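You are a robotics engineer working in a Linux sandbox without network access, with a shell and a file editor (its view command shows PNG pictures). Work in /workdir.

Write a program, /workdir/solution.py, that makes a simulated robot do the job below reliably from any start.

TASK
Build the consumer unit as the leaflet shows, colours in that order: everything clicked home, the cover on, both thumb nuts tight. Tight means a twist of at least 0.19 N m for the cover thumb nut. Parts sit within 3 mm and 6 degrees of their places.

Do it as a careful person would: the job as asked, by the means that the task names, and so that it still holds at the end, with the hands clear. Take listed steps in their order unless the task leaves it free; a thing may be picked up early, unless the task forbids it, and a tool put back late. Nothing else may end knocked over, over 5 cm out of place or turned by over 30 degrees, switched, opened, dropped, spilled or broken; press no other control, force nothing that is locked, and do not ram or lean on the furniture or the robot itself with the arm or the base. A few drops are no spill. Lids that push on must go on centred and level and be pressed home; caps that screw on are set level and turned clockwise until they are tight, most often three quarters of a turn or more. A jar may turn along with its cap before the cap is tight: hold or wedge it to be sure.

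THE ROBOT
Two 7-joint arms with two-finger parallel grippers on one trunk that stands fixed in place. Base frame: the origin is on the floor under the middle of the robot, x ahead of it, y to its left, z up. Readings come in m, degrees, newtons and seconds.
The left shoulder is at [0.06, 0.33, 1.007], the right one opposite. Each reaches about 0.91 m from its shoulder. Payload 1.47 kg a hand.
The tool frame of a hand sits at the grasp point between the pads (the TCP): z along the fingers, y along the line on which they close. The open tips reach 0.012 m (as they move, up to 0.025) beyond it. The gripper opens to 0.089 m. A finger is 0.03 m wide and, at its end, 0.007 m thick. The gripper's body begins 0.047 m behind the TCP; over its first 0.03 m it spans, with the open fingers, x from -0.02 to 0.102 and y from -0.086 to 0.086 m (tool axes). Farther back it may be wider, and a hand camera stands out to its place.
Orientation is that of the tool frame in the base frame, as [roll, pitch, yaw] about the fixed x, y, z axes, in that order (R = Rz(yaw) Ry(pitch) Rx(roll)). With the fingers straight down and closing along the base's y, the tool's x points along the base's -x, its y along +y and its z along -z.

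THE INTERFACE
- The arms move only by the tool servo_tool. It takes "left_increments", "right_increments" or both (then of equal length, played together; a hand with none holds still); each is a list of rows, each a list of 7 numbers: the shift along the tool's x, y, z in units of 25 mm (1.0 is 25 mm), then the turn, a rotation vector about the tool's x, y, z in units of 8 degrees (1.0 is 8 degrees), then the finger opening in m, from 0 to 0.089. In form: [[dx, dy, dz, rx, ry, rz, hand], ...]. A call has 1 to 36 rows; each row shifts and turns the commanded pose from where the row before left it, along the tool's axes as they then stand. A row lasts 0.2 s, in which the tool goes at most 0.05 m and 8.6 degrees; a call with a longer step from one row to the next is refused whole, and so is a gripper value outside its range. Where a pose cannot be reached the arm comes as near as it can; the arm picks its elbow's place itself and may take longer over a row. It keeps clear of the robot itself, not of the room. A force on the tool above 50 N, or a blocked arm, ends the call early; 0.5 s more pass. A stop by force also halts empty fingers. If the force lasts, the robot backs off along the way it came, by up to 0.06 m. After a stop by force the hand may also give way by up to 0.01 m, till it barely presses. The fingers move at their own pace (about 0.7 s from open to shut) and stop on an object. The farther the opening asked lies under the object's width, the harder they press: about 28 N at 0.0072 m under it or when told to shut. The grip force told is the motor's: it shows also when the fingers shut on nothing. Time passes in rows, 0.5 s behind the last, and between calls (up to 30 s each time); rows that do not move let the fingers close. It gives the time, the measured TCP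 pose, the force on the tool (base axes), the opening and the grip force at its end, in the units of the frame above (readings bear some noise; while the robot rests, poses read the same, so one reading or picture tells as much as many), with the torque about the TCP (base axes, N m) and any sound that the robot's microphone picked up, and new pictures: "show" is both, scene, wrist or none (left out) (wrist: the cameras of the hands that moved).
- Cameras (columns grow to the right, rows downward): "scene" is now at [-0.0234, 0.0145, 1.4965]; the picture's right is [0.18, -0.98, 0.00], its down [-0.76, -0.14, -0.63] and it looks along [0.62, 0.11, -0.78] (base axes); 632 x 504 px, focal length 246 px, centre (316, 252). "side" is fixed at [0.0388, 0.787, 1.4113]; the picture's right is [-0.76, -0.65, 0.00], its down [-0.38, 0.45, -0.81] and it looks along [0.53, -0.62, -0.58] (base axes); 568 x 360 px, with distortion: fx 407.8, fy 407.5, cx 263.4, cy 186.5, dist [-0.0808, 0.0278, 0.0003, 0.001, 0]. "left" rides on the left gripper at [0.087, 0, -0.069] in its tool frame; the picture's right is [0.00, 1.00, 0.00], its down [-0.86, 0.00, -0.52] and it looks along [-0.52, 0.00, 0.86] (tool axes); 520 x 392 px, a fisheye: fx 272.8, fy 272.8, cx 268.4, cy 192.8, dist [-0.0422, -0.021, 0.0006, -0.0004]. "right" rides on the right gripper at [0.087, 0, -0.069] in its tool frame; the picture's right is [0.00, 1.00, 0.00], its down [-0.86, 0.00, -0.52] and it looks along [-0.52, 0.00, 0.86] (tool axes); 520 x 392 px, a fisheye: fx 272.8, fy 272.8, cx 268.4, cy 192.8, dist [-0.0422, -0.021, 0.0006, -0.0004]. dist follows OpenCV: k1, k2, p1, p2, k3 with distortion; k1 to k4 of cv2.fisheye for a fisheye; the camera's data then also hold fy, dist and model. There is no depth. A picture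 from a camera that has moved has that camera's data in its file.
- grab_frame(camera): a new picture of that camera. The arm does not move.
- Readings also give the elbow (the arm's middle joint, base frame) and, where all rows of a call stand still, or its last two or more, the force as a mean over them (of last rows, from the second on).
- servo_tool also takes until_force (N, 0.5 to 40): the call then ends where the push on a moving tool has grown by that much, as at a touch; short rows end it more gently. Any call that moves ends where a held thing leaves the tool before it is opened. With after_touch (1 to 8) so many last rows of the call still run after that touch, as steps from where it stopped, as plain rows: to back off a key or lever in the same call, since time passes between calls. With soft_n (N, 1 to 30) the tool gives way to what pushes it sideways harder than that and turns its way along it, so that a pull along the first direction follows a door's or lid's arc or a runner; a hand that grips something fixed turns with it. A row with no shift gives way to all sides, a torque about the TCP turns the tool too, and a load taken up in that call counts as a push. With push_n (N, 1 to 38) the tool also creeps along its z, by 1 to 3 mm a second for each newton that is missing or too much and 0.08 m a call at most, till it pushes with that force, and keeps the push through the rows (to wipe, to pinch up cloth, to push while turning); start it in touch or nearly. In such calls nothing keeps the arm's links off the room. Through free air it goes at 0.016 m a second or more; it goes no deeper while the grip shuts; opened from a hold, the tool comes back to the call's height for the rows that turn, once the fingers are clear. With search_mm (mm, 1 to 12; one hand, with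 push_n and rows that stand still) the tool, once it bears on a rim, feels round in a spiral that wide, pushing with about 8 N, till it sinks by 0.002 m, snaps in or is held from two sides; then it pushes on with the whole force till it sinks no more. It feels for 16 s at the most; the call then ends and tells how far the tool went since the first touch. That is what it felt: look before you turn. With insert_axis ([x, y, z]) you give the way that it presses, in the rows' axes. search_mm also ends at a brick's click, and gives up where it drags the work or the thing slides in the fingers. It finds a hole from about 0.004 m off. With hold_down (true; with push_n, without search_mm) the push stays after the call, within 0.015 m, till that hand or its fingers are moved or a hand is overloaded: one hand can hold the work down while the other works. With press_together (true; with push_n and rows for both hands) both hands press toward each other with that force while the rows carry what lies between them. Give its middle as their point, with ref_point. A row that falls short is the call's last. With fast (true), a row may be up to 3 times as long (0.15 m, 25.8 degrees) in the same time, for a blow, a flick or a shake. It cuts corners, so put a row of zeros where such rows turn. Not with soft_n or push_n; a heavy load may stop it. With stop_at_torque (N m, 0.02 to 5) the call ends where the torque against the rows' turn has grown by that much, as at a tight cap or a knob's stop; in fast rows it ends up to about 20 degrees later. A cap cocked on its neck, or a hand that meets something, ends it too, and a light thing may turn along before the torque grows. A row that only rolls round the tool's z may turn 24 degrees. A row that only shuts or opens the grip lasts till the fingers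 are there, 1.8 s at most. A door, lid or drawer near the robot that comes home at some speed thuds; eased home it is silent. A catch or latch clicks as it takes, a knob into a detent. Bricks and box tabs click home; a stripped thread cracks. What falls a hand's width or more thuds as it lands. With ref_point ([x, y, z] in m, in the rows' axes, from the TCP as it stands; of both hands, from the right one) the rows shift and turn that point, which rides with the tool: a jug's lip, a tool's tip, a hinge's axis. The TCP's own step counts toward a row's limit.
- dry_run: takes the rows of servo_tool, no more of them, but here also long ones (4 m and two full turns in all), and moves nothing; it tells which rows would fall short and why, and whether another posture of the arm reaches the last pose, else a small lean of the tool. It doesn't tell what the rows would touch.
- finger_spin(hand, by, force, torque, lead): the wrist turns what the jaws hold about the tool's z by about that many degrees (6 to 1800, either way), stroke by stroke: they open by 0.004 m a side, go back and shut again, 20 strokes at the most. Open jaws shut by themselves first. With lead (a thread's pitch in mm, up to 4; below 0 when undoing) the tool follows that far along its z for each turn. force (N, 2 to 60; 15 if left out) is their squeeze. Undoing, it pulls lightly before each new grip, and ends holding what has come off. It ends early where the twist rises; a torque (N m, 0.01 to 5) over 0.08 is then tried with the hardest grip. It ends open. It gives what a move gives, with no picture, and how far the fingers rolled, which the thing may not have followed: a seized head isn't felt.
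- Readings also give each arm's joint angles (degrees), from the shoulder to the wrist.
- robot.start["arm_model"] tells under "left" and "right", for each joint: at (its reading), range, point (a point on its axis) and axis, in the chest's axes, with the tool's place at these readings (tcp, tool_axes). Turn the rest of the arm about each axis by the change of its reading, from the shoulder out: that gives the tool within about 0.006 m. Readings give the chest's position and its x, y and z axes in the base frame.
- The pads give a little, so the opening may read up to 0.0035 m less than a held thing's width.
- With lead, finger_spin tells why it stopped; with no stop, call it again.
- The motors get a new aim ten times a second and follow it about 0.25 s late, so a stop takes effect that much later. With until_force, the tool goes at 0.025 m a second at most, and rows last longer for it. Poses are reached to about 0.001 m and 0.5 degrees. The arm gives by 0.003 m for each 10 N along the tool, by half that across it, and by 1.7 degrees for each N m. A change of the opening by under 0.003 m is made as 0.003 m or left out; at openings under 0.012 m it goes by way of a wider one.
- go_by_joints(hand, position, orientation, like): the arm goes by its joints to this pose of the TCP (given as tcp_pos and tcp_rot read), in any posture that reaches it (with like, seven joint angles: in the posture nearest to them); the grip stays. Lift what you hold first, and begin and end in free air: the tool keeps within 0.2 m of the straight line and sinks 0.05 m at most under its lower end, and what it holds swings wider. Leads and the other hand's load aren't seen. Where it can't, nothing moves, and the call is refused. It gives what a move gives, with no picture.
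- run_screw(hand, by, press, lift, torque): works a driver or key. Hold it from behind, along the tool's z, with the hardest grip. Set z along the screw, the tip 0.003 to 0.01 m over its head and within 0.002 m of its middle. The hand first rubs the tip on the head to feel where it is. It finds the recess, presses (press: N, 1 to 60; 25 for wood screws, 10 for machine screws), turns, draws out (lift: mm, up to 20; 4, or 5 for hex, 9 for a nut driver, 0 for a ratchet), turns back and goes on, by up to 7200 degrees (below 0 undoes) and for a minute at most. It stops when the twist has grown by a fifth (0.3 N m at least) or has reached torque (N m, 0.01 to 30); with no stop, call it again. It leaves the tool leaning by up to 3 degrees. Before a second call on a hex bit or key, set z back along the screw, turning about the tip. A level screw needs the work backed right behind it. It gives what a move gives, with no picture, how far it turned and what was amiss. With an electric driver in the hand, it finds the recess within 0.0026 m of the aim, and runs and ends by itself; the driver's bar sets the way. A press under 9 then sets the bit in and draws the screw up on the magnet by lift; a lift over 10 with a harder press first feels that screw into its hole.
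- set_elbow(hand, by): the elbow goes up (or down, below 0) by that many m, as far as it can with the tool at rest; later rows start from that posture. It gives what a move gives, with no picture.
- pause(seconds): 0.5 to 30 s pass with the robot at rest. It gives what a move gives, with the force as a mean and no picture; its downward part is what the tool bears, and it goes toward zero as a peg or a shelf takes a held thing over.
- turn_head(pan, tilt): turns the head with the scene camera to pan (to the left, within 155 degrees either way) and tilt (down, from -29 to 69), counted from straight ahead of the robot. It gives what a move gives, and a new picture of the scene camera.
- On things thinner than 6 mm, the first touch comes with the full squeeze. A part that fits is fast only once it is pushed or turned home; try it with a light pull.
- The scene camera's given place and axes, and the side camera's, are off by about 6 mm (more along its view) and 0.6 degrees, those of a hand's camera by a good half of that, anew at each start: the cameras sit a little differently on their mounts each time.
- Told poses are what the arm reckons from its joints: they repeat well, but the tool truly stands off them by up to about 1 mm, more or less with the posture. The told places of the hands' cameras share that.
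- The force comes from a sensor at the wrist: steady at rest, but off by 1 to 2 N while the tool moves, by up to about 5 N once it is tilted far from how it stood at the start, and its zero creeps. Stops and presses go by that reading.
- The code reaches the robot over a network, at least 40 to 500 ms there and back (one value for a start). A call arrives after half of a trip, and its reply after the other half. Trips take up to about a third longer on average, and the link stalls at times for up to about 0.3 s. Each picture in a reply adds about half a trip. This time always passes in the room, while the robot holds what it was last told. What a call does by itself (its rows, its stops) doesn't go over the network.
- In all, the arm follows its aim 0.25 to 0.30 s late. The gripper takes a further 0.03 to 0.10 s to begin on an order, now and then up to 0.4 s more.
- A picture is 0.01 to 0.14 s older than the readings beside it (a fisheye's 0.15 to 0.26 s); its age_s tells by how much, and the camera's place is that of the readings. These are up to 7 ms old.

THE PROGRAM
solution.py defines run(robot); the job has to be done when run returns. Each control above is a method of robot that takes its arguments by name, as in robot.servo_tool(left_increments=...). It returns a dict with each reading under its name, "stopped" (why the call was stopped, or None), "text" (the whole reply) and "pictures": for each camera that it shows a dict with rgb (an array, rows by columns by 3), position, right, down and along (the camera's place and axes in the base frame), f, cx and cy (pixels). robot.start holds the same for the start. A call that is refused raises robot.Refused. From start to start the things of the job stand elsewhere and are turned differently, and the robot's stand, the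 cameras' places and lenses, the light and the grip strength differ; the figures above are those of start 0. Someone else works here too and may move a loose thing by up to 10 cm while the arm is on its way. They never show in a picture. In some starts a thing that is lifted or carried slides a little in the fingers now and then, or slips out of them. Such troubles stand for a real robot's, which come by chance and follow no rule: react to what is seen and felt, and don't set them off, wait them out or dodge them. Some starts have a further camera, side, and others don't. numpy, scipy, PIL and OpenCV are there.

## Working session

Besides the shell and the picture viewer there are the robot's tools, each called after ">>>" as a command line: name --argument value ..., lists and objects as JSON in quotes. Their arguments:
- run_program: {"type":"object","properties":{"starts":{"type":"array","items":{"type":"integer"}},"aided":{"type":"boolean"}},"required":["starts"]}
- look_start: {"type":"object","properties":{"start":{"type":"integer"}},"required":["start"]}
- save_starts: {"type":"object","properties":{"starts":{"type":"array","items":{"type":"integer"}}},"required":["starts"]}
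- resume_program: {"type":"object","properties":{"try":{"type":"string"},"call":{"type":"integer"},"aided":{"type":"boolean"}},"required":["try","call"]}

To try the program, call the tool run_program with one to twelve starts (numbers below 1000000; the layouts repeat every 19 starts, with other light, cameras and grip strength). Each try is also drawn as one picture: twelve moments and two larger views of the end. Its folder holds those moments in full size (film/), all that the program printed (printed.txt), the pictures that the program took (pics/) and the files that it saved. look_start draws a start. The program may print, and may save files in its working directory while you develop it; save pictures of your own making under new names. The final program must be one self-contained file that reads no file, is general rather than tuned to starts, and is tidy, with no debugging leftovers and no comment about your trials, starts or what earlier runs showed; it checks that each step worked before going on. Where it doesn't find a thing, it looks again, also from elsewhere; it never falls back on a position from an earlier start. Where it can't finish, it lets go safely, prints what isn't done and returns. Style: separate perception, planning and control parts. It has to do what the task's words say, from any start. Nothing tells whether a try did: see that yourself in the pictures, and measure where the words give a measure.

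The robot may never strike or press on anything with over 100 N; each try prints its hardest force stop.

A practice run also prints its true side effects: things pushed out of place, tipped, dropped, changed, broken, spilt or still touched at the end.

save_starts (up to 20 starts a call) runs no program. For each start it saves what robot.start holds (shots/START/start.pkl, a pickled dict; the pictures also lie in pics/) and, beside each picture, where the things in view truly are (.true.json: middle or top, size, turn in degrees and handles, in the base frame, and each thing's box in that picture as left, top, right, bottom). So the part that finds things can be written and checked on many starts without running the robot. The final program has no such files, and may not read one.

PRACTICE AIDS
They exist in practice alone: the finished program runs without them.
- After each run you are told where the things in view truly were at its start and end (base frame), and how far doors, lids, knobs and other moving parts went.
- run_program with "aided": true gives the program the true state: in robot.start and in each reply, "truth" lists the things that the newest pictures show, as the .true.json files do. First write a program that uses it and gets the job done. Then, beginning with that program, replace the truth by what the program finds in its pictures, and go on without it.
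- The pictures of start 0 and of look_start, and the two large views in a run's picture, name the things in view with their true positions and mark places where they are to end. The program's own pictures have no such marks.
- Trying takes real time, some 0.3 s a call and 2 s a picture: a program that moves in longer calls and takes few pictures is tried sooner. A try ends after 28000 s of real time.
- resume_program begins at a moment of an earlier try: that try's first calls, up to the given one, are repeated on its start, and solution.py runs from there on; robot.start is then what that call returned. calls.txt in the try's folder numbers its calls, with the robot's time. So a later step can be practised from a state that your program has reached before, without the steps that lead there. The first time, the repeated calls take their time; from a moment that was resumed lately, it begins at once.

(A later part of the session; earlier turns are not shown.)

```bash
cd /workdir && cat src/a_geometry.py src/b_parts.py
```

```text
"""Assembles a consumer unit with a two-armed robot.

The file has five parts: geometry and part models, perception, planning, control, and the job itself.
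Lengths are in millimetres, angles in degrees and poses are 4 x 4 matrices in the robot's base frame.
"""
import contextlib
import itertools
import re
from dataclasses import dataclass
from functools import lru_cache

import cv2
import numpy as np
from scipy.spatial.transform import Rotation

# ======================================================================================================
# Geometry
# ======================================================================================================

X, Y, Z = np.eye(3)


def shift(x=0.0, y=0.0, z=0.0):
    pose = np.eye(4)
    pose[:3, 3] = x, y, z
    return pose


def turn(axis, degrees=1.0):
    pose = np.eye(4)
    pose[:3, :3] = Rotation.from_rotvec(np.asarray(axis, float) * degrees, degrees=True).as_matrix()
    return pose


def nudge(values):
    """The pose given by a shift (first three values) and a rotation vector (last three)."""
    return shift(*values[:3]) @ turn(values[3:])


def pose_from(position, axes):
    """A pose from a position and nearly orthogonal axes (columns)."""
    u, _, vt = np.linalg.svd(axes)
    pose = shift(*position)
    pose[:3, :3] = u @ vt
    return pose


def invert(pose):
    return np.linalg.inv(pose)


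def carry(pose, points):
    """Points given in the frame of a pose, in the frame that the pose is given in."""
    return points @ np.swapaxes(pose[..., :3, :3], -1, -2) + pose[..., None, :3, 3]


def dot(a, b):
    return np.einsum('...i,...i', a, b)


def unit(vectors):
    return vectors / (np.linalg.norm(vectors, axis=-1, keepdims=True) + 1e-12)


def rotation_vector(pose):
    return Rotation.from_matrix(pose[..., :3, :3]).as_rotvec(degrees=True)


def apart(a, b):
    """Distance and angle between two poses."""
    between = invert(a) @ b
    return np.linalg.norm(between[:3, 3]), np.linalg.norm(rotation_vector(between))


def raised(pose, height):
    return shift(z=height) @ pose


def spun(pose, degrees):
    """A pose turned about the vertical through its own origin."""
    return shift(*pose[:3, 3]) @ turn(Z, degrees) @ shift(*-pose[:3, 3]) @ pose


def in_batches(function, items, size):
    """A function of a long array, worked out piece by piece to spare memory."""
    return np.concatenate([function(items[first:first + size]) for first in range(0, max(len(items), 1), size)])


def grid(*axes):
    return np.stack(np.meshgrid(*axes, indexing='ij'), -1).reshape(-1, len(axes))


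class Solid:
    """A convex solid of one colour between two parallel polygons with matching corners."""

    def __init__(self, lower, upper, colour):
        self.lower, self.upper, self.colour = np.array(lower, float), np.array(upper, float), colour
        self.corners = np.vstack([self.lower, self.upper])
        self.centre = self.corners.mean(0)
        self.radius = np.linalg.norm(self.corners - self.centre, axis=1).max()
        rim = np.roll(self.lower, -1, 0) - self.lower
        cap = np.cross(rim[0], rim[1])
        normals = unit(np.vstack([np.cross(rim, self.upper - self.lower), cap, cap]))
        anchors = np.vstack([self.lower, self.lower[0], self.upper[0]])
        self.normals = normals * np.sign(((anchors - self.centre) * normals).sum(1))[:, None]
        self.offsets = (self.normals * anchors).sum(1)

    def moved(self, pose):
        return Solid(carry(pose, self.lower), carry(pose, self.upper), self.colour)

    def edges(self):
        pairs = [(ring, np.roll(ring, -1, 0)) for ring in (self.lower, self.upper)] + [(self.lower, self.upper)]
        return [edge for starts, ends in pairs for edge in zip(starts, ends)]

    def contains(self, points, margin=0.0):
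        return (points @ self.normals.T < self.offsets + margin).all(-1)

    def cast(self, origins, rays):
        """Distance along each ray to the solid (infinite where it misses) and the normal there."""
        speed = self.normals @ rays.T
        speed[np.abs(speed) < 1e-9] = 1e-9
        reach = (self.offsets[:, None] - self.normals @ np.atleast_2d(origins).T) / speed
        entering = np.where(speed < 0, reach, -np.inf)
        entry, leave = entering.max(0), np.where(speed > 0, reach, np.inf).min(0)
        return np.where((entry < leave) & (entry > 0), entry, np.inf), self.normals[entering.argmax(0)]


def box(xs, ys, zs, colour):
    """A box from its three ranges; a single number stands for the range from minus that to plus that."""
    (x0, x1), (y0, y1) = ((-r, r) if np.isscalar(r) else r for r in (xs, ys))
    return Solid(*([(x0, y0, z), (x1, y0, z), (x1, y1, z), (x0, y1, z)] for z in zs), colour)


def drum(radii, zs, colour, at=(0, 0)):
    """An upright cylinder, or a cone's frustum if two radii are given."""
    angles = np.arange(16) * np.pi / 8
    circle = np.c_[np.cos(angles), np.sin(angles)] * 1.013
    rings = [np.c_[circle * r + at, np.full(16, z)] for r, z in zip(np.broadcast_to(radii, 2), zs)]
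    return Solid(*rings, colour)


def frame_of(outer, inner, zs, colour):
    """Four boxes round a rectangular opening; both rectangles are given as (x0, x1, y0, y1)."""
    (x0, x1, y0, y1), (u0, u1, v0, v1) = outer, inner
    return [box((x0, x1), (y0, v0), zs, colour), box((x0, x1), (v1, y1), zs, colour),
            box((x0, u0), (y0, y1), zs, colour), box((u1, x1), (y0, y1), zs, colour)]


class Shape:
    """A union of solids."""

    def __init__(self, solids):
        self.solids = solids
        self.corners = np.vstack([solid.corners for solid in solids])
        self.centre = (self.corners.min(0) + self.corners.max(0)) / 2
        self.radius = np.linalg.norm(self.corners - self.centre, axis=1).max()

    @lru_cache(maxsize=None)
    def edge_samples(self, spacing):
        """Points on the edges and the edges' directions there."""
        points, directions = [], []
        for start, end in (edge for solid in self.solids for edge in solid.edges()):
            length = np.linalg.norm(end - start)
            if length > 0.8:
                count = max(1, round(length / spacing))
                points.append(start + np.outer((np.arange(count) + 0.5) / count, end - start))
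                directions.append(np.tile((end - start) / length, (count, 1)))
        return np.vstack(points), np.vstack(directions)

    def contains(self, points, margin=0.0):
        return np.any([solid.contains(points, margin) for solid in self.solids], 0)

    def cast(self, origin, rays):
        """Distance, colour and normal of the first surface on each ray from one origin."""
        depth, colour, normal = np.full(len(rays), np.inf), np.zeros(len(rays), int), np.zeros((len(rays), 3))
        near = rays_towards(self, origin, rays)
        near_rays = rays[near]
        for solid in self.solids if len(near) else ():
            aimed = near[rays_towards(solid, origin, near_rays)]
            distance, facing = solid.cast(origin, rays[aimed])
            first = distance < depth[aimed] - 1e-6
            hit = aimed[first]
            depth[hit], colour[hit], normal[hit] = distance[first], solid.colour, facing[first]
        return depth, colour, normal


def rays_towards(body, origin, rays):
    """Indices of the rays that meet a body's bounding sphere."""
    offset = body.centre - origin
    beyond = offset @ offset - body.radius ** 2
    return np.flatnonzero(rays @ offset > np.sqrt(beyond)) if beyond > 0 else np.arange(len(rays))


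# ======================================================================================================
# Part models. Each has its origin in the middle of its underside. Seen from the robot, the fitted unit
# has x to the right and y away.
# ======================================================================================================

(TABLE, WHITE, GREY, DARK, BLACK, SHADOW, RED, ORANGE, BRASS, YELLOW, LIME, GREEN, BLUE, PURPLE,
 COPPER, SCREWS, NAVY, OLIVE) = range(18)

WAY_PITCH, RAIL_Y, FLOOR_Z, COVER_TOP = 18.0, -12.0, 7.6, 68.5
GROMMET_Z, BAR_Z, MODULE_Z, COVER_Z, BLANK_Z = 0.8, 7.6, 14.5, 26.4, 60.5
SHOULDER_Z, NOSE_Z, NOSE_Y = 49.5, 67.5, 22.4
GROMMET_HOLES = (-30.0, -75.0), (40.0, -75.0)
NEUTRAL_SEAT, EARTH_SEAT = (-78.0, 62.0), (28.0, 62.0)
STUDS = (-120.0, -72.0), (120.0, 66.0)
STUD_TOP = 78.5
YAWS = np.arange(0, 360, 15)


def base_shape():
    solids = [box(145, 95, (0, FLOOR_Z), WHITE), *frame_of((-145, 145, -95, 95), (-142, 142, -92, 92), (0, 26), WHITE),
              box(117.3, (-29.5, 5.5), (FLOOR_Z, 18.5), GREY), box(115, (-20.8, -11.2), (18.5, 19), COPPER)]
    for side in (-1, 1):
        solids += [box(sorted((117.3 * side, 123.8 * side)), (-32, 8), (FLOOR_Z, 31), GREY),
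                   box(sorted((145 * side, 163 * side)), 14, (0, 3), GREY)]
    for x, y in (NEUTRAL_SEAT, EARTH_SEAT):
        solids += frame_of((x - 43, x + 43, y - 10.4, y + 10.4), (x - 40.2, x + 40.2, y - 7.5, y + 7.5),
                           (FLOOR_Z, 13), WHITE)
    for stud in STUDS:
        solids += [drum(6, (FLOOR_Z, 65.5), WHITE, stud), drum(2, (65.5, STUD_TOP), BRASS, stud)]
    return Shape(solids + [drum(9.6, (FLOOR_Z, FLOOR_Z + 0.1), SHADOW, hole) for hole in GROMMET_HOLES])


def cover_shape():
    outline = (-145, 145, -95, 95)
    return Shape(frame_of(outline, (-117.3, 117.3, -34.7, 11.2), (39, 42), WHITE)
                 + frame_of(outline, (-142, 142, -92, 92), (0, 42), WHITE)
                 + [drum(3, (42, 42.1), SHADOW, stud) for stud in STUDS])


def module_shape(width, colour, toggle):
    half = width / 2
    solids = [box(half, 41, (5.5, SHOULDER_Z), WHITE), box(half, (17.7, 41), (0, SHOULDER_Z), WHITE),
              box(half, (-41, -17.7), (0, SHOULDER_Z), WHITE), box(half - 0.3, NOSE_Y, (SHOULDER_Z, NOSE_Z), colour),
              box(half - 1.3, (8.3, 18.3), (NOSE_Z, NOSE_Z + 0.1), WHITE)]
    if toggle:
        return Shape(solids + [box(half - 2.8, (-14.5, -7.5), (NOSE_Z, 77), BLACK)])
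    return Shape(solids + [box(6, (-14.5, -7.5), (NOSE_Z, NOSE_Z + 0.1), GREEN)])


def bar_shape(colour, shaded, distant=False):
    """A terminal bar. From a distance its screws blend with the brass."""
    screws = [drum(2.1, (23.7, 25.3), SCREWS, (x, 0)) for x in np.arange(-31.5, 32, 9)]
    return Shape([box(40, 7, (0, 15.8), colour), box(40, 7, (15.8, 15.9), shaded), box(37, 4.2, (15.9, 23.7), BRASS),
                  *([box(37, 4.2, (23.7, 23.8), SCREWS)] if distant else screws)])


def grommet_shape():
    return Shape([drum(9.3, (0, 7), BLACK), drum(13.5, (7, 15.5), BLACK), drum((13.5, 7), (15.5, 22), BLACK)])


def nut_shape():
    return Shape([drum(7, (0, 4), BRASS), drum(12.4, (4, 13.7), BRASS), drum(2.4, (13.7, 13.8), SHADOW)])


def blank_shape():
    return Shape([box(8.45, 22.7, (0, 9), GREY), box(8.6, 25.7, (9, 10.9), GREY), box(6.75, 13.8, (11.4, 19.6), GREY)])


def leaflet_shape():
    """The leaflet's stand, a leaning board on a floor flap, with the origin in the middle of its front edge."""
    edges = [[(-210, y, z), (210, y, z), (210, y + 4, z), (-210, y + 4, z)] for y, z in ((0, 0), (141, 265))]
    return Shape([Solid(*edges, WHITE), box(210, (0, 195), (0, 2), WHITE)])


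def finger_reach(opening):
    """How far the fingertips reach beyond the grasp point; the fingers swing on 55 mm links."""
    return np.sqrt(55 ** 2 - (opening / 2 - 8) ** 2) - 29.1


@lru_cache(maxsize=64)
def finger_shape(opening, margin=0.0):
    """Both fingers with their links, in the tool frame."""
    tip, half, solids = finger_reach(opening), opening / 2, []
    for side in (-1, 1):
        def across(inner, outer):
            return sorted((side * (inner - margin), side * (outer + margin)))
        solids += [box(15 + margin, across(half, half + 7), (tip - 14 - margin, tip + margin), BLACK),
                   box(16 + margin, across(half, half + 12.5), (tip - 42, tip - 14 + margin), BLACK)]
        rings = [[(x * (17 + margin), y, z) for x, y in zip((-1, 1, 1, -1), np.repeat(across(half, half + out), 2))]
                 for z, out in ((tip - 53, 49), (tip - 36, 16))]
        solids += [Solid(*rings, BLACK), box(17 + margin, across(min(half, 20), half + 49), (-70, tip - 53), BLACK)]
    return Shape(solids)


@dataclass(eq=False)
class Hold:
    """Two opposite faces that the pads can take, given as the box between them and the axis across them."""
    axis: int
    low: tuple
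    high: tuple
    final: bool = False     # whether the part may be fitted by it
    cost: float = 0.0


@dataclass(eq=False)
class Fitting:
    """How a part goes to its place. Heights count from that place."""
    entry: float            # the height at which it is still free
    mouth: float            # the height at which a light push leaves it at the most if it has found the way in
    push: float             # that push, in newtons
    rings: tuple            # how far from the first try the next ones lie
    twists: tuple = (0,)    # the turns about the fingers with which each is tried
    bias: float = 0.0       # how far in y it is aimed from its place, to the side from which it slides in
    sidestep: float = 0.0   # how far it keeps from its neighbour on the left on its way down to the entry
    overhang: float = 0.0   # how far it reaches out from the fingers, if that is far
    top: float = None       # the height of the face on which it can be pressed; None if it does not click home
    straddle: float = 0.0   # the fingers' opening for pressing on that face
    steady: bool = False    # whether it may be let go before it has clicked


@dataclass(eq=False)
class Kind:
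    """What is known of a sort of part beforehand."""
    name: str
    shape: Shape
    holds: tuple = ()
    fitting: Fitting = None
    symmetry: int = 360     # the turn about its own z that leaves it the same; 0 if it is round
    tilts: tuple = ()       # the turns from upright into the other ways in which it is laid out
    falls: tuple = ()       # the turns into the ways in which it lies only after a fall
    distant: Shape = None   # how it looks from a distance, if not like its shape

    def __post_init__(self):
        self.rests = []
        for tilt in (np.eye(4), *self.tilts, *self.falls):
            x, y, _ = carry(tilt, self.shape.centre)[0] * (tilt[2, 2] < 0.5)
            self.rests.append(shift(-x, -y, -carry(tilt, self.shape.corners)[:, 2].min()) @ tilt)


@dataclass(eq=False)
class Thing:
    """A part, or the leaflet, and where it is believed to be."""
    kind: Kind
    pose: np.ndarray = None
    fitted: bool = False

    def cast(self, origin, rays):
        local = invert(self.pose)
        return self.kind.shape.cast(local[:3, :3] @ origin + local[:3, 3], rays @ local[:3, :3].T)

    @property
    def centre(self):
        return carry(self.pose, self.kind.shape.centre)[0]

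    @property
    def rest(self):
        """The index of the rest of its kind that it lies in."""
        return int(np.argmax([rest[2, :3] @ self.pose[2, :3] for rest in self.kind.rests]))

    def lies_flat(self, level):
        """Whether it is in one of its rests on the table."""
        return np.allclose(self.pose[2], self.kind.rests[self.rest][2] + [0, 0, 0, level], atol=0.02)


def alike(kind, pose):
    """The poses in which a part looks the same as at this one."""
    return np.array([pose @ turn(Z, yaw) for yaw in (range(0, 360, kind.symmetry) if kind.symmetry else YAWS)])


class Relief:
    """The heights of some things as seen from above, and of the walls round the table if it is given."""
    CORNER, SIZE = np.array([100.0, -900.0]), np.array([1100.0, 1800.0])
    BACK_WALL, SIDE_WALL_GAP = 980.0, 85.0

    def __init__(self, things, table=None):
        self.slabs, self.maps = [], {}
        for solid, pose in ((solid, thing.pose) for thing in things for solid in thing.kind.shape.solids):
            lower, upper = carry(pose, solid.lower), carry(pose, solid.upper)
            shares = np.linspace(0, 1, 2 + int(np.linalg.norm(upper[0] - lower[0]) / 50) ** 2)
            rings = [lower + share * (upper - lower) for share in shares]
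            self.slabs += [np.vstack(pair) for pair in zip(rings, rings[1:])]
        if table is not None:
            self.slabs += [box(*ranges, (0, 1500), TABLE).corners for ranges in
                           (((self.BACK_WALL, 1200), 900), ((100, 1200), (-900, table[:, 1].min() - self.SIDE_WALL_GAP)))]
        self.slabs.sort(key=lambda slab: slab[:, 2].max())

    def heights(self, points, margin):
        """The greatest height within a margin round each point; zero where there is nothing."""
        cell = max(0.5, margin / 6)
        if margin not in self.maps:
            image = np.zeros((self.SIZE / cell).astype(int)[::-1], np.float32)
            for slab in self.slabs:
                hull = cv2.convexHull(((slab[:, :2] - self.CORNER) / cell * 16 - 8).astype(np.int32))
                cv2.fillConvexPoly(image, hull, slab[:, 2].max(), shift=4)
                cv2.polylines(image, [hull], True, slab[:, 2].max(), max(1, round(2 * margin / cell) - 1), shift=4)
            self.maps[margin] = image
        image = self.maps[margin]
        columns, rows = (((points[..., i] - self.CORNER[i]) / cell).astype(int) for i in (0, 1))
        return image[rows.clip(0, len(image) - 1), columns.clip(0, image.shape[1] - 1)]

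    def headroom(self, points, margin):
        """For each set of points, how far it could sink before it comes within a margin of anything."""
        return (points[..., 2] - self.heights(points, margin)).min(-1)

    def headroom_at(self, poses, points, margin):
        """The headroom of some points that are carried to each of some poses."""
        return in_batches(lambda some: self.headroom(carry(some, points), margin), poses, 100)


def module_kind(name, width, colour, toggle=True):
    half = width / 2
    holds = (Hold(1, (-half, -NOSE_Y, SHOULDER_Z), (half, NOSE_Y, NOSE_Z), final=True),
             Hold(1, (-half, -41, 15), (half, 41, SHOULDER_Z), cost=0.3),
             Hold(0, (-half, -22, 30), (half, 22, NOSE_Z), cost=0.3),
             Hold(2, (-half, 24, 0), (half, 41, SHOULDER_Z), cost=1.5),
             Hold(2, (-half, -41, 0), (half, -24, SHOULDER_Z), cost=1.5))
    fitting = Fitting(15, 6.0, 14, (1.2,), bias=-0.7, sidestep=2.5, top=NOSE_Z, straddle=34, steady=True)
    return Kind(name, module_shape(width, colour, toggle), holds, fitting,
                tilts=(turn(Y, 90), turn(Y, -90)), falls=(turn(X, 90), turn(X, -90)))


def bar_kind(name, *colours):
    holds = (Hold(1, (-22, -7, 0), (22, 7, 16), final=True),
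             Hold(0, (-40, -7, 0), (40, 7, 16), final=True, cost=0.5),
             Hold(2, (-22, -4.5, 0), (22, 4.5, 24.5)))
    return Kind(name, bar_shape(*colours), holds, Fitting(11, 4.4, 8, (1.5, 3.0), top=25.3, steady=True), 180,
                tilts=(turn(X, 90),), falls=(turn(X, 180),), distant=bar_shape(*colours, True))


TUMBLED = (turn(Y, 90), turn(Y, 180))
BASE = Kind('base', base_shape())
LEAFLET = Kind('leaflet', leaflet_shape())
COVER = Kind('cover', cover_shape(), (Hold(0, (117.3, -28, 12), (145, 8, 33), final=True),
                                      Hold(0, (-145, -28, 12), (-117.3, 8, 33)),
                                      Hold(1, (-16, -95, 12), (16, -34.7, 33))),
             Fitting(25, 9.0, 6, (1.3,), twists=(0, -0.3, 0.3), overhang=250))
MAIN_SWITCH = module_kind('main switch', 35.3, RED)
SURGE = module_kind('surge module', 17.6, ORANGE, toggle=False)
EARTH_LEAKAGE = module_kind('earth leakage module', 35.3, DARK)
PURPLE_BREAKER = module_kind('purple breaker', 17.6, PURPLE)
BLUE_BREAKER = module_kind('blue breaker', 17.6, BLUE)
YELLOW_BREAKER = module_kind('yellow breaker', 17.6, YELLOW)
GREEN_BREAKER = module_kind('green breaker', 17.6, GREEN)
NEUTRAL_BAR = bar_kind('neutral bar', BLUE, NAVY)
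EARTH_BAR = bar_kind('earth bar', LIME, OLIVE)
GROMMET = Kind('cable grommet', grommet_shape(), (Hold(1, (-6, -13.4, 7), (6, 13.4, 15.5), final=True),),
               Fitting(12, 5.9, 14, (1.7, 3.4), top=22), 0, falls=TUMBLED)
NUT = Kind('thumb nut', nut_shape(), (Hold(1, (-6, -12, 4), (6, 12, 14), final=True),),
           Fitting(14, 7.5, 6, (1.0, 2.0)), 0, falls=TUMBLED)
BLANK = Kind('blanking plate', blank_shape(), (Hold(1, (-6.75, -13.9, 11), (6.75, 13.9, 19.6), final=True),
                                               Hold(0, (-8.6, -20, 0), (8.6, 20, 11), cost=0.3),
                                               Hold(1, (-8.6, -25.7, 7), (8.6, 25.7, 11), cost=1.0)),
             Fitting(12, 4.5, 7, (1.2,), bias=0.3, sidestep=1.0, top=19.6), 180, falls=TUMBLED)
MODULES = (MAIN_SWITCH, SURGE, EARTH_LEAKAGE, PURPLE_BREAKER, BLUE_BREAKER, YELLOW_BREAKER, GREEN_BREAKER)


def way(number, height):
    return shift(WAY_PITCH * (number - 7), RAIL_Y, height)


# The leaflet's steps in their order: each part and its place in the frame of the base.
BUILD = (*((GROMMET, shift(*hole, GROMMET_Z)) for hole in GROMMET_HOLES),
         (NEUTRAL_BAR, shift(*NEUTRAL_SEAT, BAR_Z)), (EARTH_BAR, shift(*EARTH_SEAT, BAR_Z)),
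         (MAIN_SWITCH, way(1.5, MODULE_Z)), (SURGE, way(3, MODULE_Z)), (EARTH_LEAKAGE, way(4.5, MODULE_Z)),
         (PURPLE_BREAKER, way(6, MODULE_Z)), (PURPLE_BREAKER, way(7, MODULE_Z)), (BLUE_BREAKER, way(8, MODULE_Z)),
         (YELLOW_BREAKER, way(9, MODULE_Z)), (GREEN_BREAKER, way(10, MODULE_Z)), (GREEN_BREAKER, way(11, MODULE_Z)),
         (COVER, shift(z=COVER_Z)),
         *((NUT, shift(*stud, COVER_TOP)) for stud in STUDS),
         (BLANK, way(12, BLANK_Z)), (BLANK, way(13, BLANK_Z)))
```

```bash
cd /workdir && cat src/f_planning.py src/g_grasps.py
```

```text
# ======================================================================================================
# Planning: what the arms reach and what is in their way
# ======================================================================================================

SHOULDERS = {'left': np.array([60.0, 330.0, 1007.0]), 'right': np.array([60.0, -330.0, 1007.0])}
PARKING = {side: shift(350, 1.1 * shoulder[1], 1070) @ turn(X, 180) for side, shoulder in SHOULDERS.items()}
JOINT_SIGNS = {'left': np.array([-1, 1, -1, 1, -1, 1, -1]), 'right': np.ones(7)}
JOINT_AXES = np.array([Z, Y, Z, Y, Z, Y, Z])
JOINT_STEPS = np.array([[0, 0, 0], [0, 0, 0], [0, 0, 0], [52.5, 0, 293], [-77.5, 0, 342.5], [0, 0, 0], [-76, 0, 0]])
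JOINT_RANGES = np.array([[-170, 170], [-110, 112], [-170, 170], [0, 176], [-170, 170], [-90, 172], [-168, 168]])
UPPER_ARM, FOREARM, WRIST_OFFSET = np.linalg.norm(JOINT_STEPS[[3, 4, 6]], axis=1)
UPPER_ARM_KINK, FOREARM_KINK = np.arctan2(JOINT_STEPS[3:5, 0], JOINT_STEPS[3:5, 2])
FLANGE_BEHIND, LONGEST_SPAN, ARM_RADIUS = 246.8, UPPER_ARM + FOREARM - 6, 50.0
WIDEST_OPENING, HOVER, CLEARANCE = 89.0, 70.0, 16.0
GRIPPER_BODY = (box((-22, 37), 50, (-77, -47), BLACK), box(38, 50, (-150, -77), BLACK),
                box((38, 66), 12, (-125, -82), BLACK), box((66, 103), 18, (-100, -58), BLACK))


def link_poses(side, joints):
    """For each row of joint angles: the poses of an arm's seven links and of its tool."""
    poses = [shift(*SHOULDERS[side])]
    for step, axis, angles in zip(JOINT_STEPS, JOINT_AXES, (joints * JOINT_SIGNS[side]).T):
        joint = np.tile(shift(*step), (len(joints), 1, 1))
        joint[:, :3, :3] = Rotation.from_rotvec(np.outer(angles, axis), degrees=True).as_matrix()
        poses.append(poses[-1] @ joint)
    return np.stack([*poses[1:], poses[-1] @ shift(z=FLANGE_BEHIND) @ turn(Z, 180)], 1)


def solve_joints(side, tool, joints):
    """The joint angles nearest to some given ones that put the tool at a pose; None if there are none."""
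    for _ in range(30):
        links = link_poses(side, joints[None])[0]
        error = np.append((tool - links[7])[:3, 3], 3 * rotation_vector(tool @ invert(links[7])))
        if np.linalg.norm(error) < 0.5:
            return joints
        axes = (links[:7, :3, :3] @ JOINT_AXES[..., None])[..., 0] * JOINT_SIGNS[side][:, None]
        slopes = np.c_[np.radians(np.cross(axes, (links[7] - links[:7])[:, :3, 3])), 3 * axes].T
        change = slopes.T @ np.linalg.solve(slopes @ slopes.T + 0.05 * np.eye(6), error)
        joints = np.clip(joints + change * min(1, 10 / np.abs(change).max()), *JOINT_RANGES.T)
    return None


def square_to(axes, vectors):
    """What is left of some vectors square to some axes."""
    return vectors - dot(vectors, axes)[..., None] * axes


class Posture:
    """Roughly how an arm stands, elbow up, with its tool at some poses."""

    def __init__(self, side, tools):
        self.side, self.tools, self.fingers = side, tools, tools[..., :3, 2]
        self.flange = tools[..., :3, 3] - FLANGE_BEHIND * self.fingers
        plain = self.outward = unit(square_to(self.fingers, (self.flange - SHOULDERS[side]) * [1, 1, 0]))
        for _ in range(2):
            bend = square_to(self.fingers, self.forearm())
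            self.outward = unit(np.sign(dot(bend, plain))[..., None] * bend + 0.2 * plain)
        self.sideways = np.cross(self.outward, self.fingers)
        self.roll = np.degrees(np.arctan2(dot(tools[..., :3, 0], self.sideways), dot(tools[..., :3, 0], self.outward)))

    @property
    def span(self):
        """From the shoulder to the wrist."""
        return self.flange - WRIST_OFFSET * self.outward - SHOULDERS[self.side]

    def pitch(self, link, other):
        """The angle from the vertical to the span, and the angle between the span and one of the two long links."""
        length = np.linalg.norm(self.span, axis=-1)
        corner = np.arccos(np.clip((link ** 2 + length ** 2 - other ** 2) / (2 * link * length), -1, 1))
        return np.arccos(self.span[..., 2] / length), corner

    def forearm(self):
        angle = sum(self.pitch(FOREARM, UPPER_ARM))[..., None] - FOREARM_KINK
        return np.sin(angle) * unit(self.span * [1, 1, 0]) + np.cos(angle) * Z

    def joints(self):
        """The joint angles for a single pose; None if it is out of reach."""
        forearm, level = self.forearm(), unit(np.cross(Z, self.span))
        shoulder = np.subtract(*self.pitch(UPPER_ARM, FOREARM)) - UPPER_ARM_KINK
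        rough = np.degrees([np.arctan2(self.span[1], self.span[0]), shoulder, 0,
                            sum(self.pitch(FOREARM, UPPER_ARM)) - FOREARM_KINK - shoulder,
                            np.arctan2(np.cross(level, self.sideways) @ forearm, level @ self.sideways),
                            np.arctan2(np.cross(forearm, self.fingers) @ self.sideways, forearm @ self.fingers),
                            -np.radians(self.roll)])
        return solve_joints(self.side, self.tools, rough * JOINT_SIGNS[self.side])

    def cost(self):
        """How awkward each pose is; infinite if it, or a hover above it, is out of reach."""
        span, parked = self.span, PARKING[self.side][:2, 3] * [1, -1]
        stretch = np.maximum(np.linalg.norm(span, axis=-1), np.linalg.norm(span + HOVER * Z, axis=-1))
        room = np.minimum(*(np.linalg.norm(p[..., :2] - parked, axis=-1) for p in (self.flange, self.tools[..., :3, 3])))
        cost = (np.maximum(stretch - LONGEST_SPAN + 39, 0) / 30) ** 2 + (np.maximum(np.abs(self.roll) - 100, 0) / 40) ** 2
        possible = (stretch < LONGEST_SPAN) & (stretch > 330) & (span[..., 0] > 150) & (np.abs(self.roll) < 155) & (room > 240)
        return np.where(possible, cost, np.inf)

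    def wrist_points(self):
        """Points in the wrist, also for the tool drawn back to a hover."""
        wrist = self.span + SHOULDERS[self.side]
        return np.stack([wrist, self.flange, self.flange + 80 * self.fingers,
                         wrist - HOVER * self.fingers, self.flange - HOVER * self.fingers], -2)


def within_reach(side, tool, margin=0.0):
    """A tool pose, drawn towards the shoulder as far as need be."""
    for _ in range(200):
        span = Posture(side, tool).span
        if np.linalg.norm(span) < LONGEST_SPAN - margin:
            break
        tool = shift(*-2 * unit(span * [1, 1, 0])) @ tool
    return tool


def skin(solids, spacing, facing=lambda normal: True):
    """Points spread over those faces of some solids whose normals are wanted."""
    points = []
    for solid in solids:
        lower, upper, half = solid.lower, solid.upper, len(solid.lower) // 2
        quads = [*zip(lower, np.roll(lower, -1, 0), np.roll(upper, -1, 0), upper), lower[::half // 2], upper[::half // 2]]
        for (a, b, c, d), normal in zip(quads, solid.normals):
            if facing(normal):
                u, v = grid(*(np.linspace(0, 1, 2 + int(np.linalg.norm(e - a) / spacing)) for e in (b, d))).T[..., None]
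                points.append((1 - v) * (a + u * (b - a)) + v * (d + u * (c - d)))
    return np.unique(np.vstack(points).round(3), axis=0)


@lru_cache(maxsize=None)
def hand_points(opening):
    """Points on the fingers, and points on the rest of the gripper, in the tool frame."""
    def leading(normal):
        return abs(normal[1]) < 0.9 and normal[2] > -0.5
    solids = finger_shape(opening).solids
    return skin(solids[0:2] + solids[4:6], 3.5, leading), skin([*solids[2:4], *solids[6:8], *GRIPPER_BODY], 9, leading)


def hand_cost(relief, tools, openings):
    """How nearly the gripper at each pose meets something; infinite if it does."""
    fingers = np.vstack([hand_points(opening)[0] for opening in openings])
    cost = np.where(relief.headroom_at(tools, hand_points(max(openings))[1], 6) > 4, 0, np.inf)
    for margin, above, penalty in ((1.0, 1.0, np.inf), (1.0, 2.3, 2.0), (2.5, 1.5, 0.6), (4.5, 1.5, 0.3)):
        open_ones = np.flatnonzero(np.isfinite(cost))
        cost[open_ones[relief.headroom_at(tools[open_ones], fingers, margin) < above]] += penalty
    return cost


def can_descend(side, tool):
    """Whether an arm can come down to a pose from a hover above it."""
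    joints = Posture(side, within_reach(side, raised(tool, HOVER))).joints()
    return joints is not None and solve_joints(side, tool, joints) is not None


class Airspace:
    """Finds ways through the air for an arm whose tool carries some points: its own and those of its load."""

    def __init__(self, side, relief, floor, load):
        self.side, self.relief, self.floor, self.load = side, relief, floor, load

    def lack(self, tools):
        """How much higher the tool would have to be to clear everything at all of some poses."""
        points = carry(tools, self.load)
        return CLEARANCE - min(self.relief.headroom(points, 12).min(), points[..., 2].min() - self.floor)

    def above(self, tool):
        """The lowest pose in free air above a pose."""
        return within_reach(self.side, raised(tool, np.clip(self.lack(tool), 0, 200)))

    def climb(self, tool, height):
        """Poses that lead from a pose up to a height."""
        rise = max(height - tool[2, 3], 0)
        return [within_reach(self.side, raised(tool, z)) for z in np.linspace(0, rise, 1 + int(np.ceil(rise / 35)))]

    def way_down(self, start, tool):
        return self.climb(tool, start[2, 3])[::-1]

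    def flight(self, joints, start, end):
        """Poses that lead up, the joint angles to swing across to, and poses that lead down from there."""
        height = min(start[2, 3], end[2, 3])
        while height < self.floor + 450:
            up, down = self.climb(start, height), self.climb(end, height)[::-1]
            first, last = solve_joints(self.side, up[-1], joints), Posture(self.side, down[0]).joints()
            if last is None:
                break
            links = link_poses(self.side, np.linspace(joints if first is None else first, last, 50))
            arm = np.hstack([links[:, 3:7, :3, 3], carry(links[:, 7], np.outer([-170, -250], Z))])
            lack = max(self.lack(links[:, 7]), ARM_RADIUS - self.relief.headroom(arm, ARM_RADIUS).min())
            if lack < 4:
                return up[1:], last, down
            height += min(max(lack, 8), 60)
        return None


# ======================================================================================================
# Planning: grasps, and the steps that bring a part to its place
# ======================================================================================================

PAD_HALF_WIDTH, PAD_LENGTH = 15.0, 30.0
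APPROACH_ANGLES = [quarter + angle for quarter in range(0, 360, 90) for angle in (0, 10, 20, 30, 45, 60, 70, 80)]
STEP_COST, STEEPEST_LEAN, STEEPEST_FINAL_LEAN, NUT_STROKE = 3.0, 61.0, 31.0, 90.0


@dataclass(eq=False)
class Grasp:
    """One grasp or, with arrays for its fields, many."""
    tool: np.ndarray    # the tool's pose in the part's frame
    width: float
    final: bool
    cost: float

    def __getitem__(self, index):
        return Grasp(self.tool[index], self.width[index], self.final[index], self.cost[index])


@dataclass(eq=False)
class Step:
    """One hand takes a part, which it regards as lying at one pose, and puts it at another."""
    side: str
    part: Thing
    grasp: Grasp
    source: np.ndarray
    target: np.ndarray
    final: bool
    cost: float     # of this step and those that are to follow


def opening_for(width):
    return min(width + 11, WIDEST_OPENING)


def lean_of(tools):
    return np.degrees(np.arccos(np.clip(-tools[..., 2, 2], -1, 1)))


def covering_grasps(kind):
    """The ways in which the pads can cover enough of a kind's holds, the best first."""
    batches = []
    for hold, angle in itertools.product(kind.holds, APPROACH_ANGLES):
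        low, high, across = np.array(hold.low, float), np.array(hold.high, float), np.eye(3)[hold.axis]
        middle, width = (low + high) / 2, float(across @ (high - low))
        along = turn(across, angle)[:3, :3] @ np.roll(across, 1)
        aside = np.cross(across, along)
        face = grid(*([0] if i == hold.axis else np.arange(low[i] + 0.5, high[i]) - middle[i] for i in range(3)))
        deep, wide = face @ along, face @ aside
        spots = grid(np.linspace(deep.max(), deep.min(), 13), np.linspace(-1, 1, 15) * (wide.max() + 9))
        depth, offset = spots.T[..., None]
        covered = (np.abs(wide - offset) < PAD_HALF_WIDTH - 1.5) & (deep < depth - 1) & (deep > depth - PAD_LENGTH)
        area = np.maximum(covered.sum(1), 1)
        cost = hold.cost + 80 / area + 0.04 * np.linalg.norm(covered @ face, axis=1) / area + 0.01 * np.abs(spots[:, 1])
        for sign in (1, -1):
            tools = np.tile(pose_from([0, 0, 0], np.c_[sign * aside, sign * across, along]), (len(spots), 1, 1))
            tools[:, :3, 3] = middle + offset * aside + (depth - finger_reach(width)) * along
            batches.append([field[area > 20] for field in (tools, np.full(len(spots), width),
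                                                           np.full(len(spots), hold.final), cost)])
    grasps = Grasp(*map(np.concatenate, zip(*batches)))
    return grasps[np.argsort(grasps.cost)]


def handling_costs(kind, grasps, pose, level):
    """For each grasp of a lone part at a pose: the cost of taking it by that grasp, and of setting it down."""
    tools, own = pose @ grasps.tool, Relief([Thing(kind, pose)])
    tips = tools[:, 2, 3] + tools[:, 2, 2] * finger_reach(grasps.width) - PAD_HALF_WIDTH * np.abs(tools[:, 2, 0])
    gap = tips - (grasps.width / 2 + 12) * np.abs(tools[:, 2, 1]) - level
    clear = (lean_of(tools) < STEEPEST_LEAN) & (np.abs(tools[:, 2, 1]) < 0.35) & (gap > -3.5)
    for width in np.unique(grasps.width[clear]):
        some = np.flatnonzero(clear & (grasps.width == width))
        clear[some] = own.headroom_at(tools[some], hand_points(width + 5)[0], 1.0) > 0.8
        some, body = some[clear[some]], hand_points(opening_for(width))[1]
        lowest = in_batches(lambda batch: carry(batch, body)[..., 2].min(1), tools[some], 100)
        clear[some] = (own.headroom_at(tools[some], body, 2.5) > 3) & (lowest > level + 10)
    cost = np.where(clear, 0.5 * (lean_of(tools) / 30) ** 2, np.inf)
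    return np.where(gap > 1.2, cost, np.inf), cost + 0.25 * np.maximum(1.2 - gap, 0)


@lru_cache(maxsize=None)
def grasps_of(kind, rests):
    """A kind's grasps for some rests, with their handling costs in each. Of much alike grasps only the best is kept."""
    grasps = covering_grasps(kind)
    costs = np.array([handling_costs(kind, grasps, shift(600, 0, 100) @ kind.rests[rest], 100) for rest in rests])
    suits = np.isfinite(costs).reshape(-1, len(grasps.cost)).T
    patches = grasps.tool[:, :3, 3] // np.where(grasps.final[:, None], [4, 4, 1.5], 10)
    traits = np.c_[suits, patches, grasps.width, grasps.tool[:, :3, :3].reshape(-1, 9).round(2) + 0.0]
    kept = np.unique(traits, axis=0, return_index=True)[1]
    kept = kept[suits[kept, ::2].any(1)]
    return grasps[kept], costs[..., kept].astype(np.float32)


def cheapest_chain(take, put, nodes, ends):
    """The cheapest steps from node 0 to one of the end nodes, as (row taken at, column, row put at), and their cost.

    take and put hold the costs of each grasp (column) at each pose (row); poses that look alike share a node.
    """
    remaining = np.full(nodes.max() + 1, np.inf, np.float32)
    remaining[ends] = 0
    onward = (put + remaining[nodes, None]).min(0)
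    for _ in range(4):
        np.minimum.at(remaining, nodes, (take + onward).min(1) + STEP_COST)
        onward = (put + remaining[nodes, None]).min(0)
    chain, node = [], 0
    while 0 < remaining[node] < np.inf:
        rows = np.flatnonzero(nodes == node)
        row, column = divmod((take[rows] + onward).argmin(), len(onward))
        target = (put[:, column] + remaining[nodes]).argmin()
        chain.append((rows[row], column, target))
        node = nodes[target]
    return chain, remaining[0]


class Planner:
    """Plans for one part: straight to its place, or by way of free spots where it is turned or changes hands.

    Its tables, take and put, have a row for each pose of the part and a column for each hand and grasp.
    """

    def __init__(self, scene, part, banned=(), ignored=()):
        self.scene, self.part, self.kind, self.banned = scene, part, part.kind, banned
        self.relief = Relief(scene.known(part, *ignored), scene.table)
        upside_down = part.pose[2, 2] < -0.5
        self.rests = tuple(sorted({0, part.rest, int(upside_down)}))
        self.grasps, self.resting = grasps_of(self.kind, self.rests)
        self.poses = alike(self.kind, part.pose)
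        taking = handling_costs(self.kind, self.grasps, part.pose, scene.level)[0]
        self.take = self.table(self.poses, taking + self.grasps.cost)
        self.put, self.nodes = self.take + np.inf, np.zeros(len(self.poses), int)

    def reaching(self, poses, usable):
        """The table of the costs of the arms' postures, for the usable grasps."""
        table = np.full((len(poses), len(SHOULDERS), len(usable)), np.inf, np.float32)
        tools = poses[:, None] @ self.grasps.tool[usable]
        for index, side in enumerate(SHOULDERS):
            posture = Posture(side, tools)
            wrist = posture.wrist_points()
            room = np.minimum(self.relief.headroom(wrist, ARM_RADIUS + 10), wrist[..., 2].min(-1) - self.scene.level - 10)
            table[:, index, usable] = np.where(room > ARM_RADIUS, posture.cost(), np.inf)
        return table.reshape(len(poses), 2 * len(usable))

    def crowding(self, pose, row):
        """The cost of what stands near the gripper, for each column that is still possible in a row."""
        tools, possible = pose @ self.grasps.tool, np.isfinite(row).reshape(2, -1).any(0)
        cost = np.zeros(len(tools), np.float32)
        for width in np.unique(self.grasps.width[possible]):
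            some = np.flatnonzero(possible & (self.grasps.width == width))
            cost[some] = hand_cost(self.relief, tools[some], (width, opening_for(width)))
        for tool in self.banned:
            cost[np.linalg.norm((tools - tool)[:, :3] * [40, 40, 40, 1], axis=(1, 2)) < 12] = np.inf
        return np.tile(cost, 2)

    def table(self, poses, costs):
        table = self.reaching(poses, np.isfinite(costs)) + np.tile(costs, 2).astype(np.float32)
        return table + np.array([self.crowding(pose, row) for pose, row in zip(poses, table)])

    def goal_table(self, goals):
        lean = lean_of(goals[0] @ self.grasps.tool)
        final = self.grasps.final & (lean < STEEPEST_FINAL_LEAN)
        table = self.table(goals, np.where(final, self.resting[0, 0] + lean / 5, np.inf))
        swing = round(NUT_STROKE / 2 / YAWS[1]) if self.kind is NUT else 0
        return np.max([np.roll(table, step, 0) for step in range(-swing, swing + 1)], 0)

    def free_spots(self, rest):
        """Poses in one rest on free parts of the table, with a cost for how cramped and near the edge each is."""
        scene, step = self.scene, 5
        xs, ys = np.arange(WORK_AREA[0, 0], 800, step), np.arange(*WORK_AREA[:, 1], step)
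        spots = grid(xs, ys)
        on_table = np.zeros((len(xs), len(ys)), np.uint8)
        cv2.fillConvexPoly(on_table, ((scene.table - WORK_AREA[0]) / step)[:, ::-1].astype(np.int32), 1)
        free = on_table * (self.relief.heights(spots, 4.5) == 0).reshape(on_table.shape)
        room, inland = (cv2.distanceTransform(np.pad(mask, ((1, 0), (1, 1))), cv2.DIST_L2, 5)[1:, 1:-1] * step
                        for mask in (free, on_table))
        blocks = (spots // 90) @ [1, 100]
        roomiest = [np.where(blocks == block, room.ravel(), 0).argmax() for block in np.unique(blocks)]
        places = np.array([shift(*spots[index], scene.level) for index in roomiest])
        poses = (places[:, None] @ alike(GROMMET, np.eye(4)) @ self.kind.rests[rest]).reshape(-1, 4, 4)
        outline = carry(poses, self.kind.shape.edge_samples(10)[0])[..., :2]
        gaps, brink = (sample(image, ((outline - WORK_AREA[0]) / step)[..., ::-1]).min(1) for image in (room, inland))
        return poses[gaps > 18], (25 / np.maximum(gaps, 18) + np.maximum(80 - brink, 0) / 40)[gaps > 18]

    def add_free_spots(self, goal):
        """Adds rows for free spots on the table, as yet without the cost of what stands near them."""
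        for rest, (taking, putting) in zip(self.rests, self.resting):
            spots, cramp = self.free_spots(rest)
            reaching = in_batches(lambda some: self.reaching(some, np.isfinite(putting)), spots, 20)
            detour = sum(np.linalg.norm((spots - end)[:, :2, 3], axis=1) for end in (self.part.pose, goal))
            looks = spots[..., 0 if self.kind.symmetry else 2:].round(2) + 0.0
            self.add_rows(spots, reaching + np.tile(np.float32(taking + self.grasps.cost), 2),
                          reaching + np.tile(putting, 2) + np.float32(cramp + detour / 500)[:, None],
                          np.unique(looks, axis=0, return_inverse=True)[1].ravel())

    def add_rows(self, poses, take, put, nodes):
        self.poses, self.nodes = np.vstack([self.poses, poses]), np.append(self.nodes, self.nodes.max() + 1 + nodes)
        self.take, self.put = np.vstack([self.take, take], dtype='f'), np.vstack([self.put, put], dtype='f')

    def step(self, source, column, target, cost):
        side, grasp = divmod(column, len(self.grasps.cost))
        return Step(list(SHOULDERS)[side], self.part, self.grasps[grasp], self.poses[source], self.poses[target],
                    False, cost)

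    def workable_chain(self, ends, exact):
        """The cheapest chain of steps that stands a closer look; exact holds the rows that have had one."""
        while True:
            chain, cost = cheapest_chain(self.take, self.put, self.nodes, ends)
            doubtful = {row for link in chain for row in link[::2]} - exact
            for row in doubtful:
                crowding = self.crowding(self.poses[row], self.put[row])
                self.take[row], self.put[row] = self.take[row] + crowding, self.put[row] + crowding
            exact |= doubtful
            steps, workable = [self.step(*link, cost) for link in chain], not doubtful
            for (source, column, target), step in zip(chain, steps) if workable else ():
                for table, row in ((self.take, source), (self.put, target)):
                    if not can_descend(step.side, self.poses[row] @ step.grasp.tool):
                        table[row, column], workable = np.inf, False
            if workable:
                return steps

    def next_step(self, goal, aside=False):
        """The first step towards a goal pose, or just out of the way; None if there is no way."""
        if not np.isfinite(self.take).any():
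            return None
        if not aside:
            goals = alike(self.kind, goal)
            put = self.goal_table(goals)
            self.add_rows(goals, put + np.inf, put, np.zeros(len(goals), int))
        exact = set(range(len(self.poses)))
        steps = [] if aside else self.workable_chain([1], exact)
        if not steps or steps[0].cost > 2 * STEP_COST + 1:
            self.add_free_spots(goal)
            far = np.linalg.norm((self.poses - goal)[:, :2, 3], axis=1) > 180
            steps = self.workable_chain(self.nodes[far] if aside else [1], exact)
        if steps:
            steps[0].final = not aside and len(steps) == 1
            return steps[0]
        return None


def choose_step(scene, kind, goal, banned):
    """The best step for the loose parts of a kind.

    A part that has fallen awry is first set flat on the table. If no part can be got at, a neighbour is cleared away.
    """
    def cheapest(steps):
        return min(filter(None, steps), key=lambda step: step.cost, default=None)

    found = [part for part in scene.loose() if part.pose is not None]
    parts = [part for part in found if part.kind is kind]
    step = cheapest(Planner(scene, part, banned).next_step(scene.base.pose, aside=True)
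                    for part in found if not part.lies_flat(scene.level))
    step = step or cheapest(Planner(scene, part, banned).next_step(goal) for part in parts)
    for part in parts if step is None else ():
        others = [other for other in found if other is not part]
        others.sort(key=lambda other: np.linalg.norm(other.centre - part.centre) - other.kind.shape.radius)
        for ignored in (*([other] for other in others[:4]), others[:2], others[:3], others[:5]):
            if Planner(scene, part, banned, ignored).next_step(goal):
                step = cheapest(Planner(scene, other, banned).next_step(part.pose, aside=True) for other in ignored)
                if step:
                    return step
    return step


def plan_tries(fitting, base, seat):
    """The moves from a seat to the poses from which it is tried: above it, then in rings, but not into a neighbour."""
    offsets = np.array([np.zeros(3), *(radius * turn(Z, angle)[:3, 0] for radius in fitting.rings
                                       for angle in (-90, -30, 90, 210, 30, 150, 0, 180)[:8 if radius > 1.9 else 6])])
    offsets[:, 0] = offsets[:, 0].clip(-0.6 if fitting.sidestep else -np.inf, None)
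    return np.array([spun(shift(*base[:3, :3] @ (offset + [0, fitting.bias, fitting.entry])) @ seat, twist) @ invert(seat)
                     for offset in offsets for twist in fitting.twists])


def plan_press(part, base, busy_side):
    """The hand, and the pose of its fingers, with which a part that stands in its seat is best pressed."""
    fitting = part.kind.fitting
    top = pose_from(carry(part.pose, fitting.top * Z)[0], base[:3, :3])
    tools = [top @ turn(Z, yaw) @ turn(Y, 180 + lean) @ shift(z=-finger_reach(fitting.straddle))
             for yaw in ((0, 180) if fitting.straddle else (90, 270)) for lean in range(-30, 31, 10)]
    return min(itertools.product(SHOULDERS, tools),
               key=lambda press: Posture(*press).cost() + lean_of(press[1]) / 5 + (press[0] != busy_side))
```

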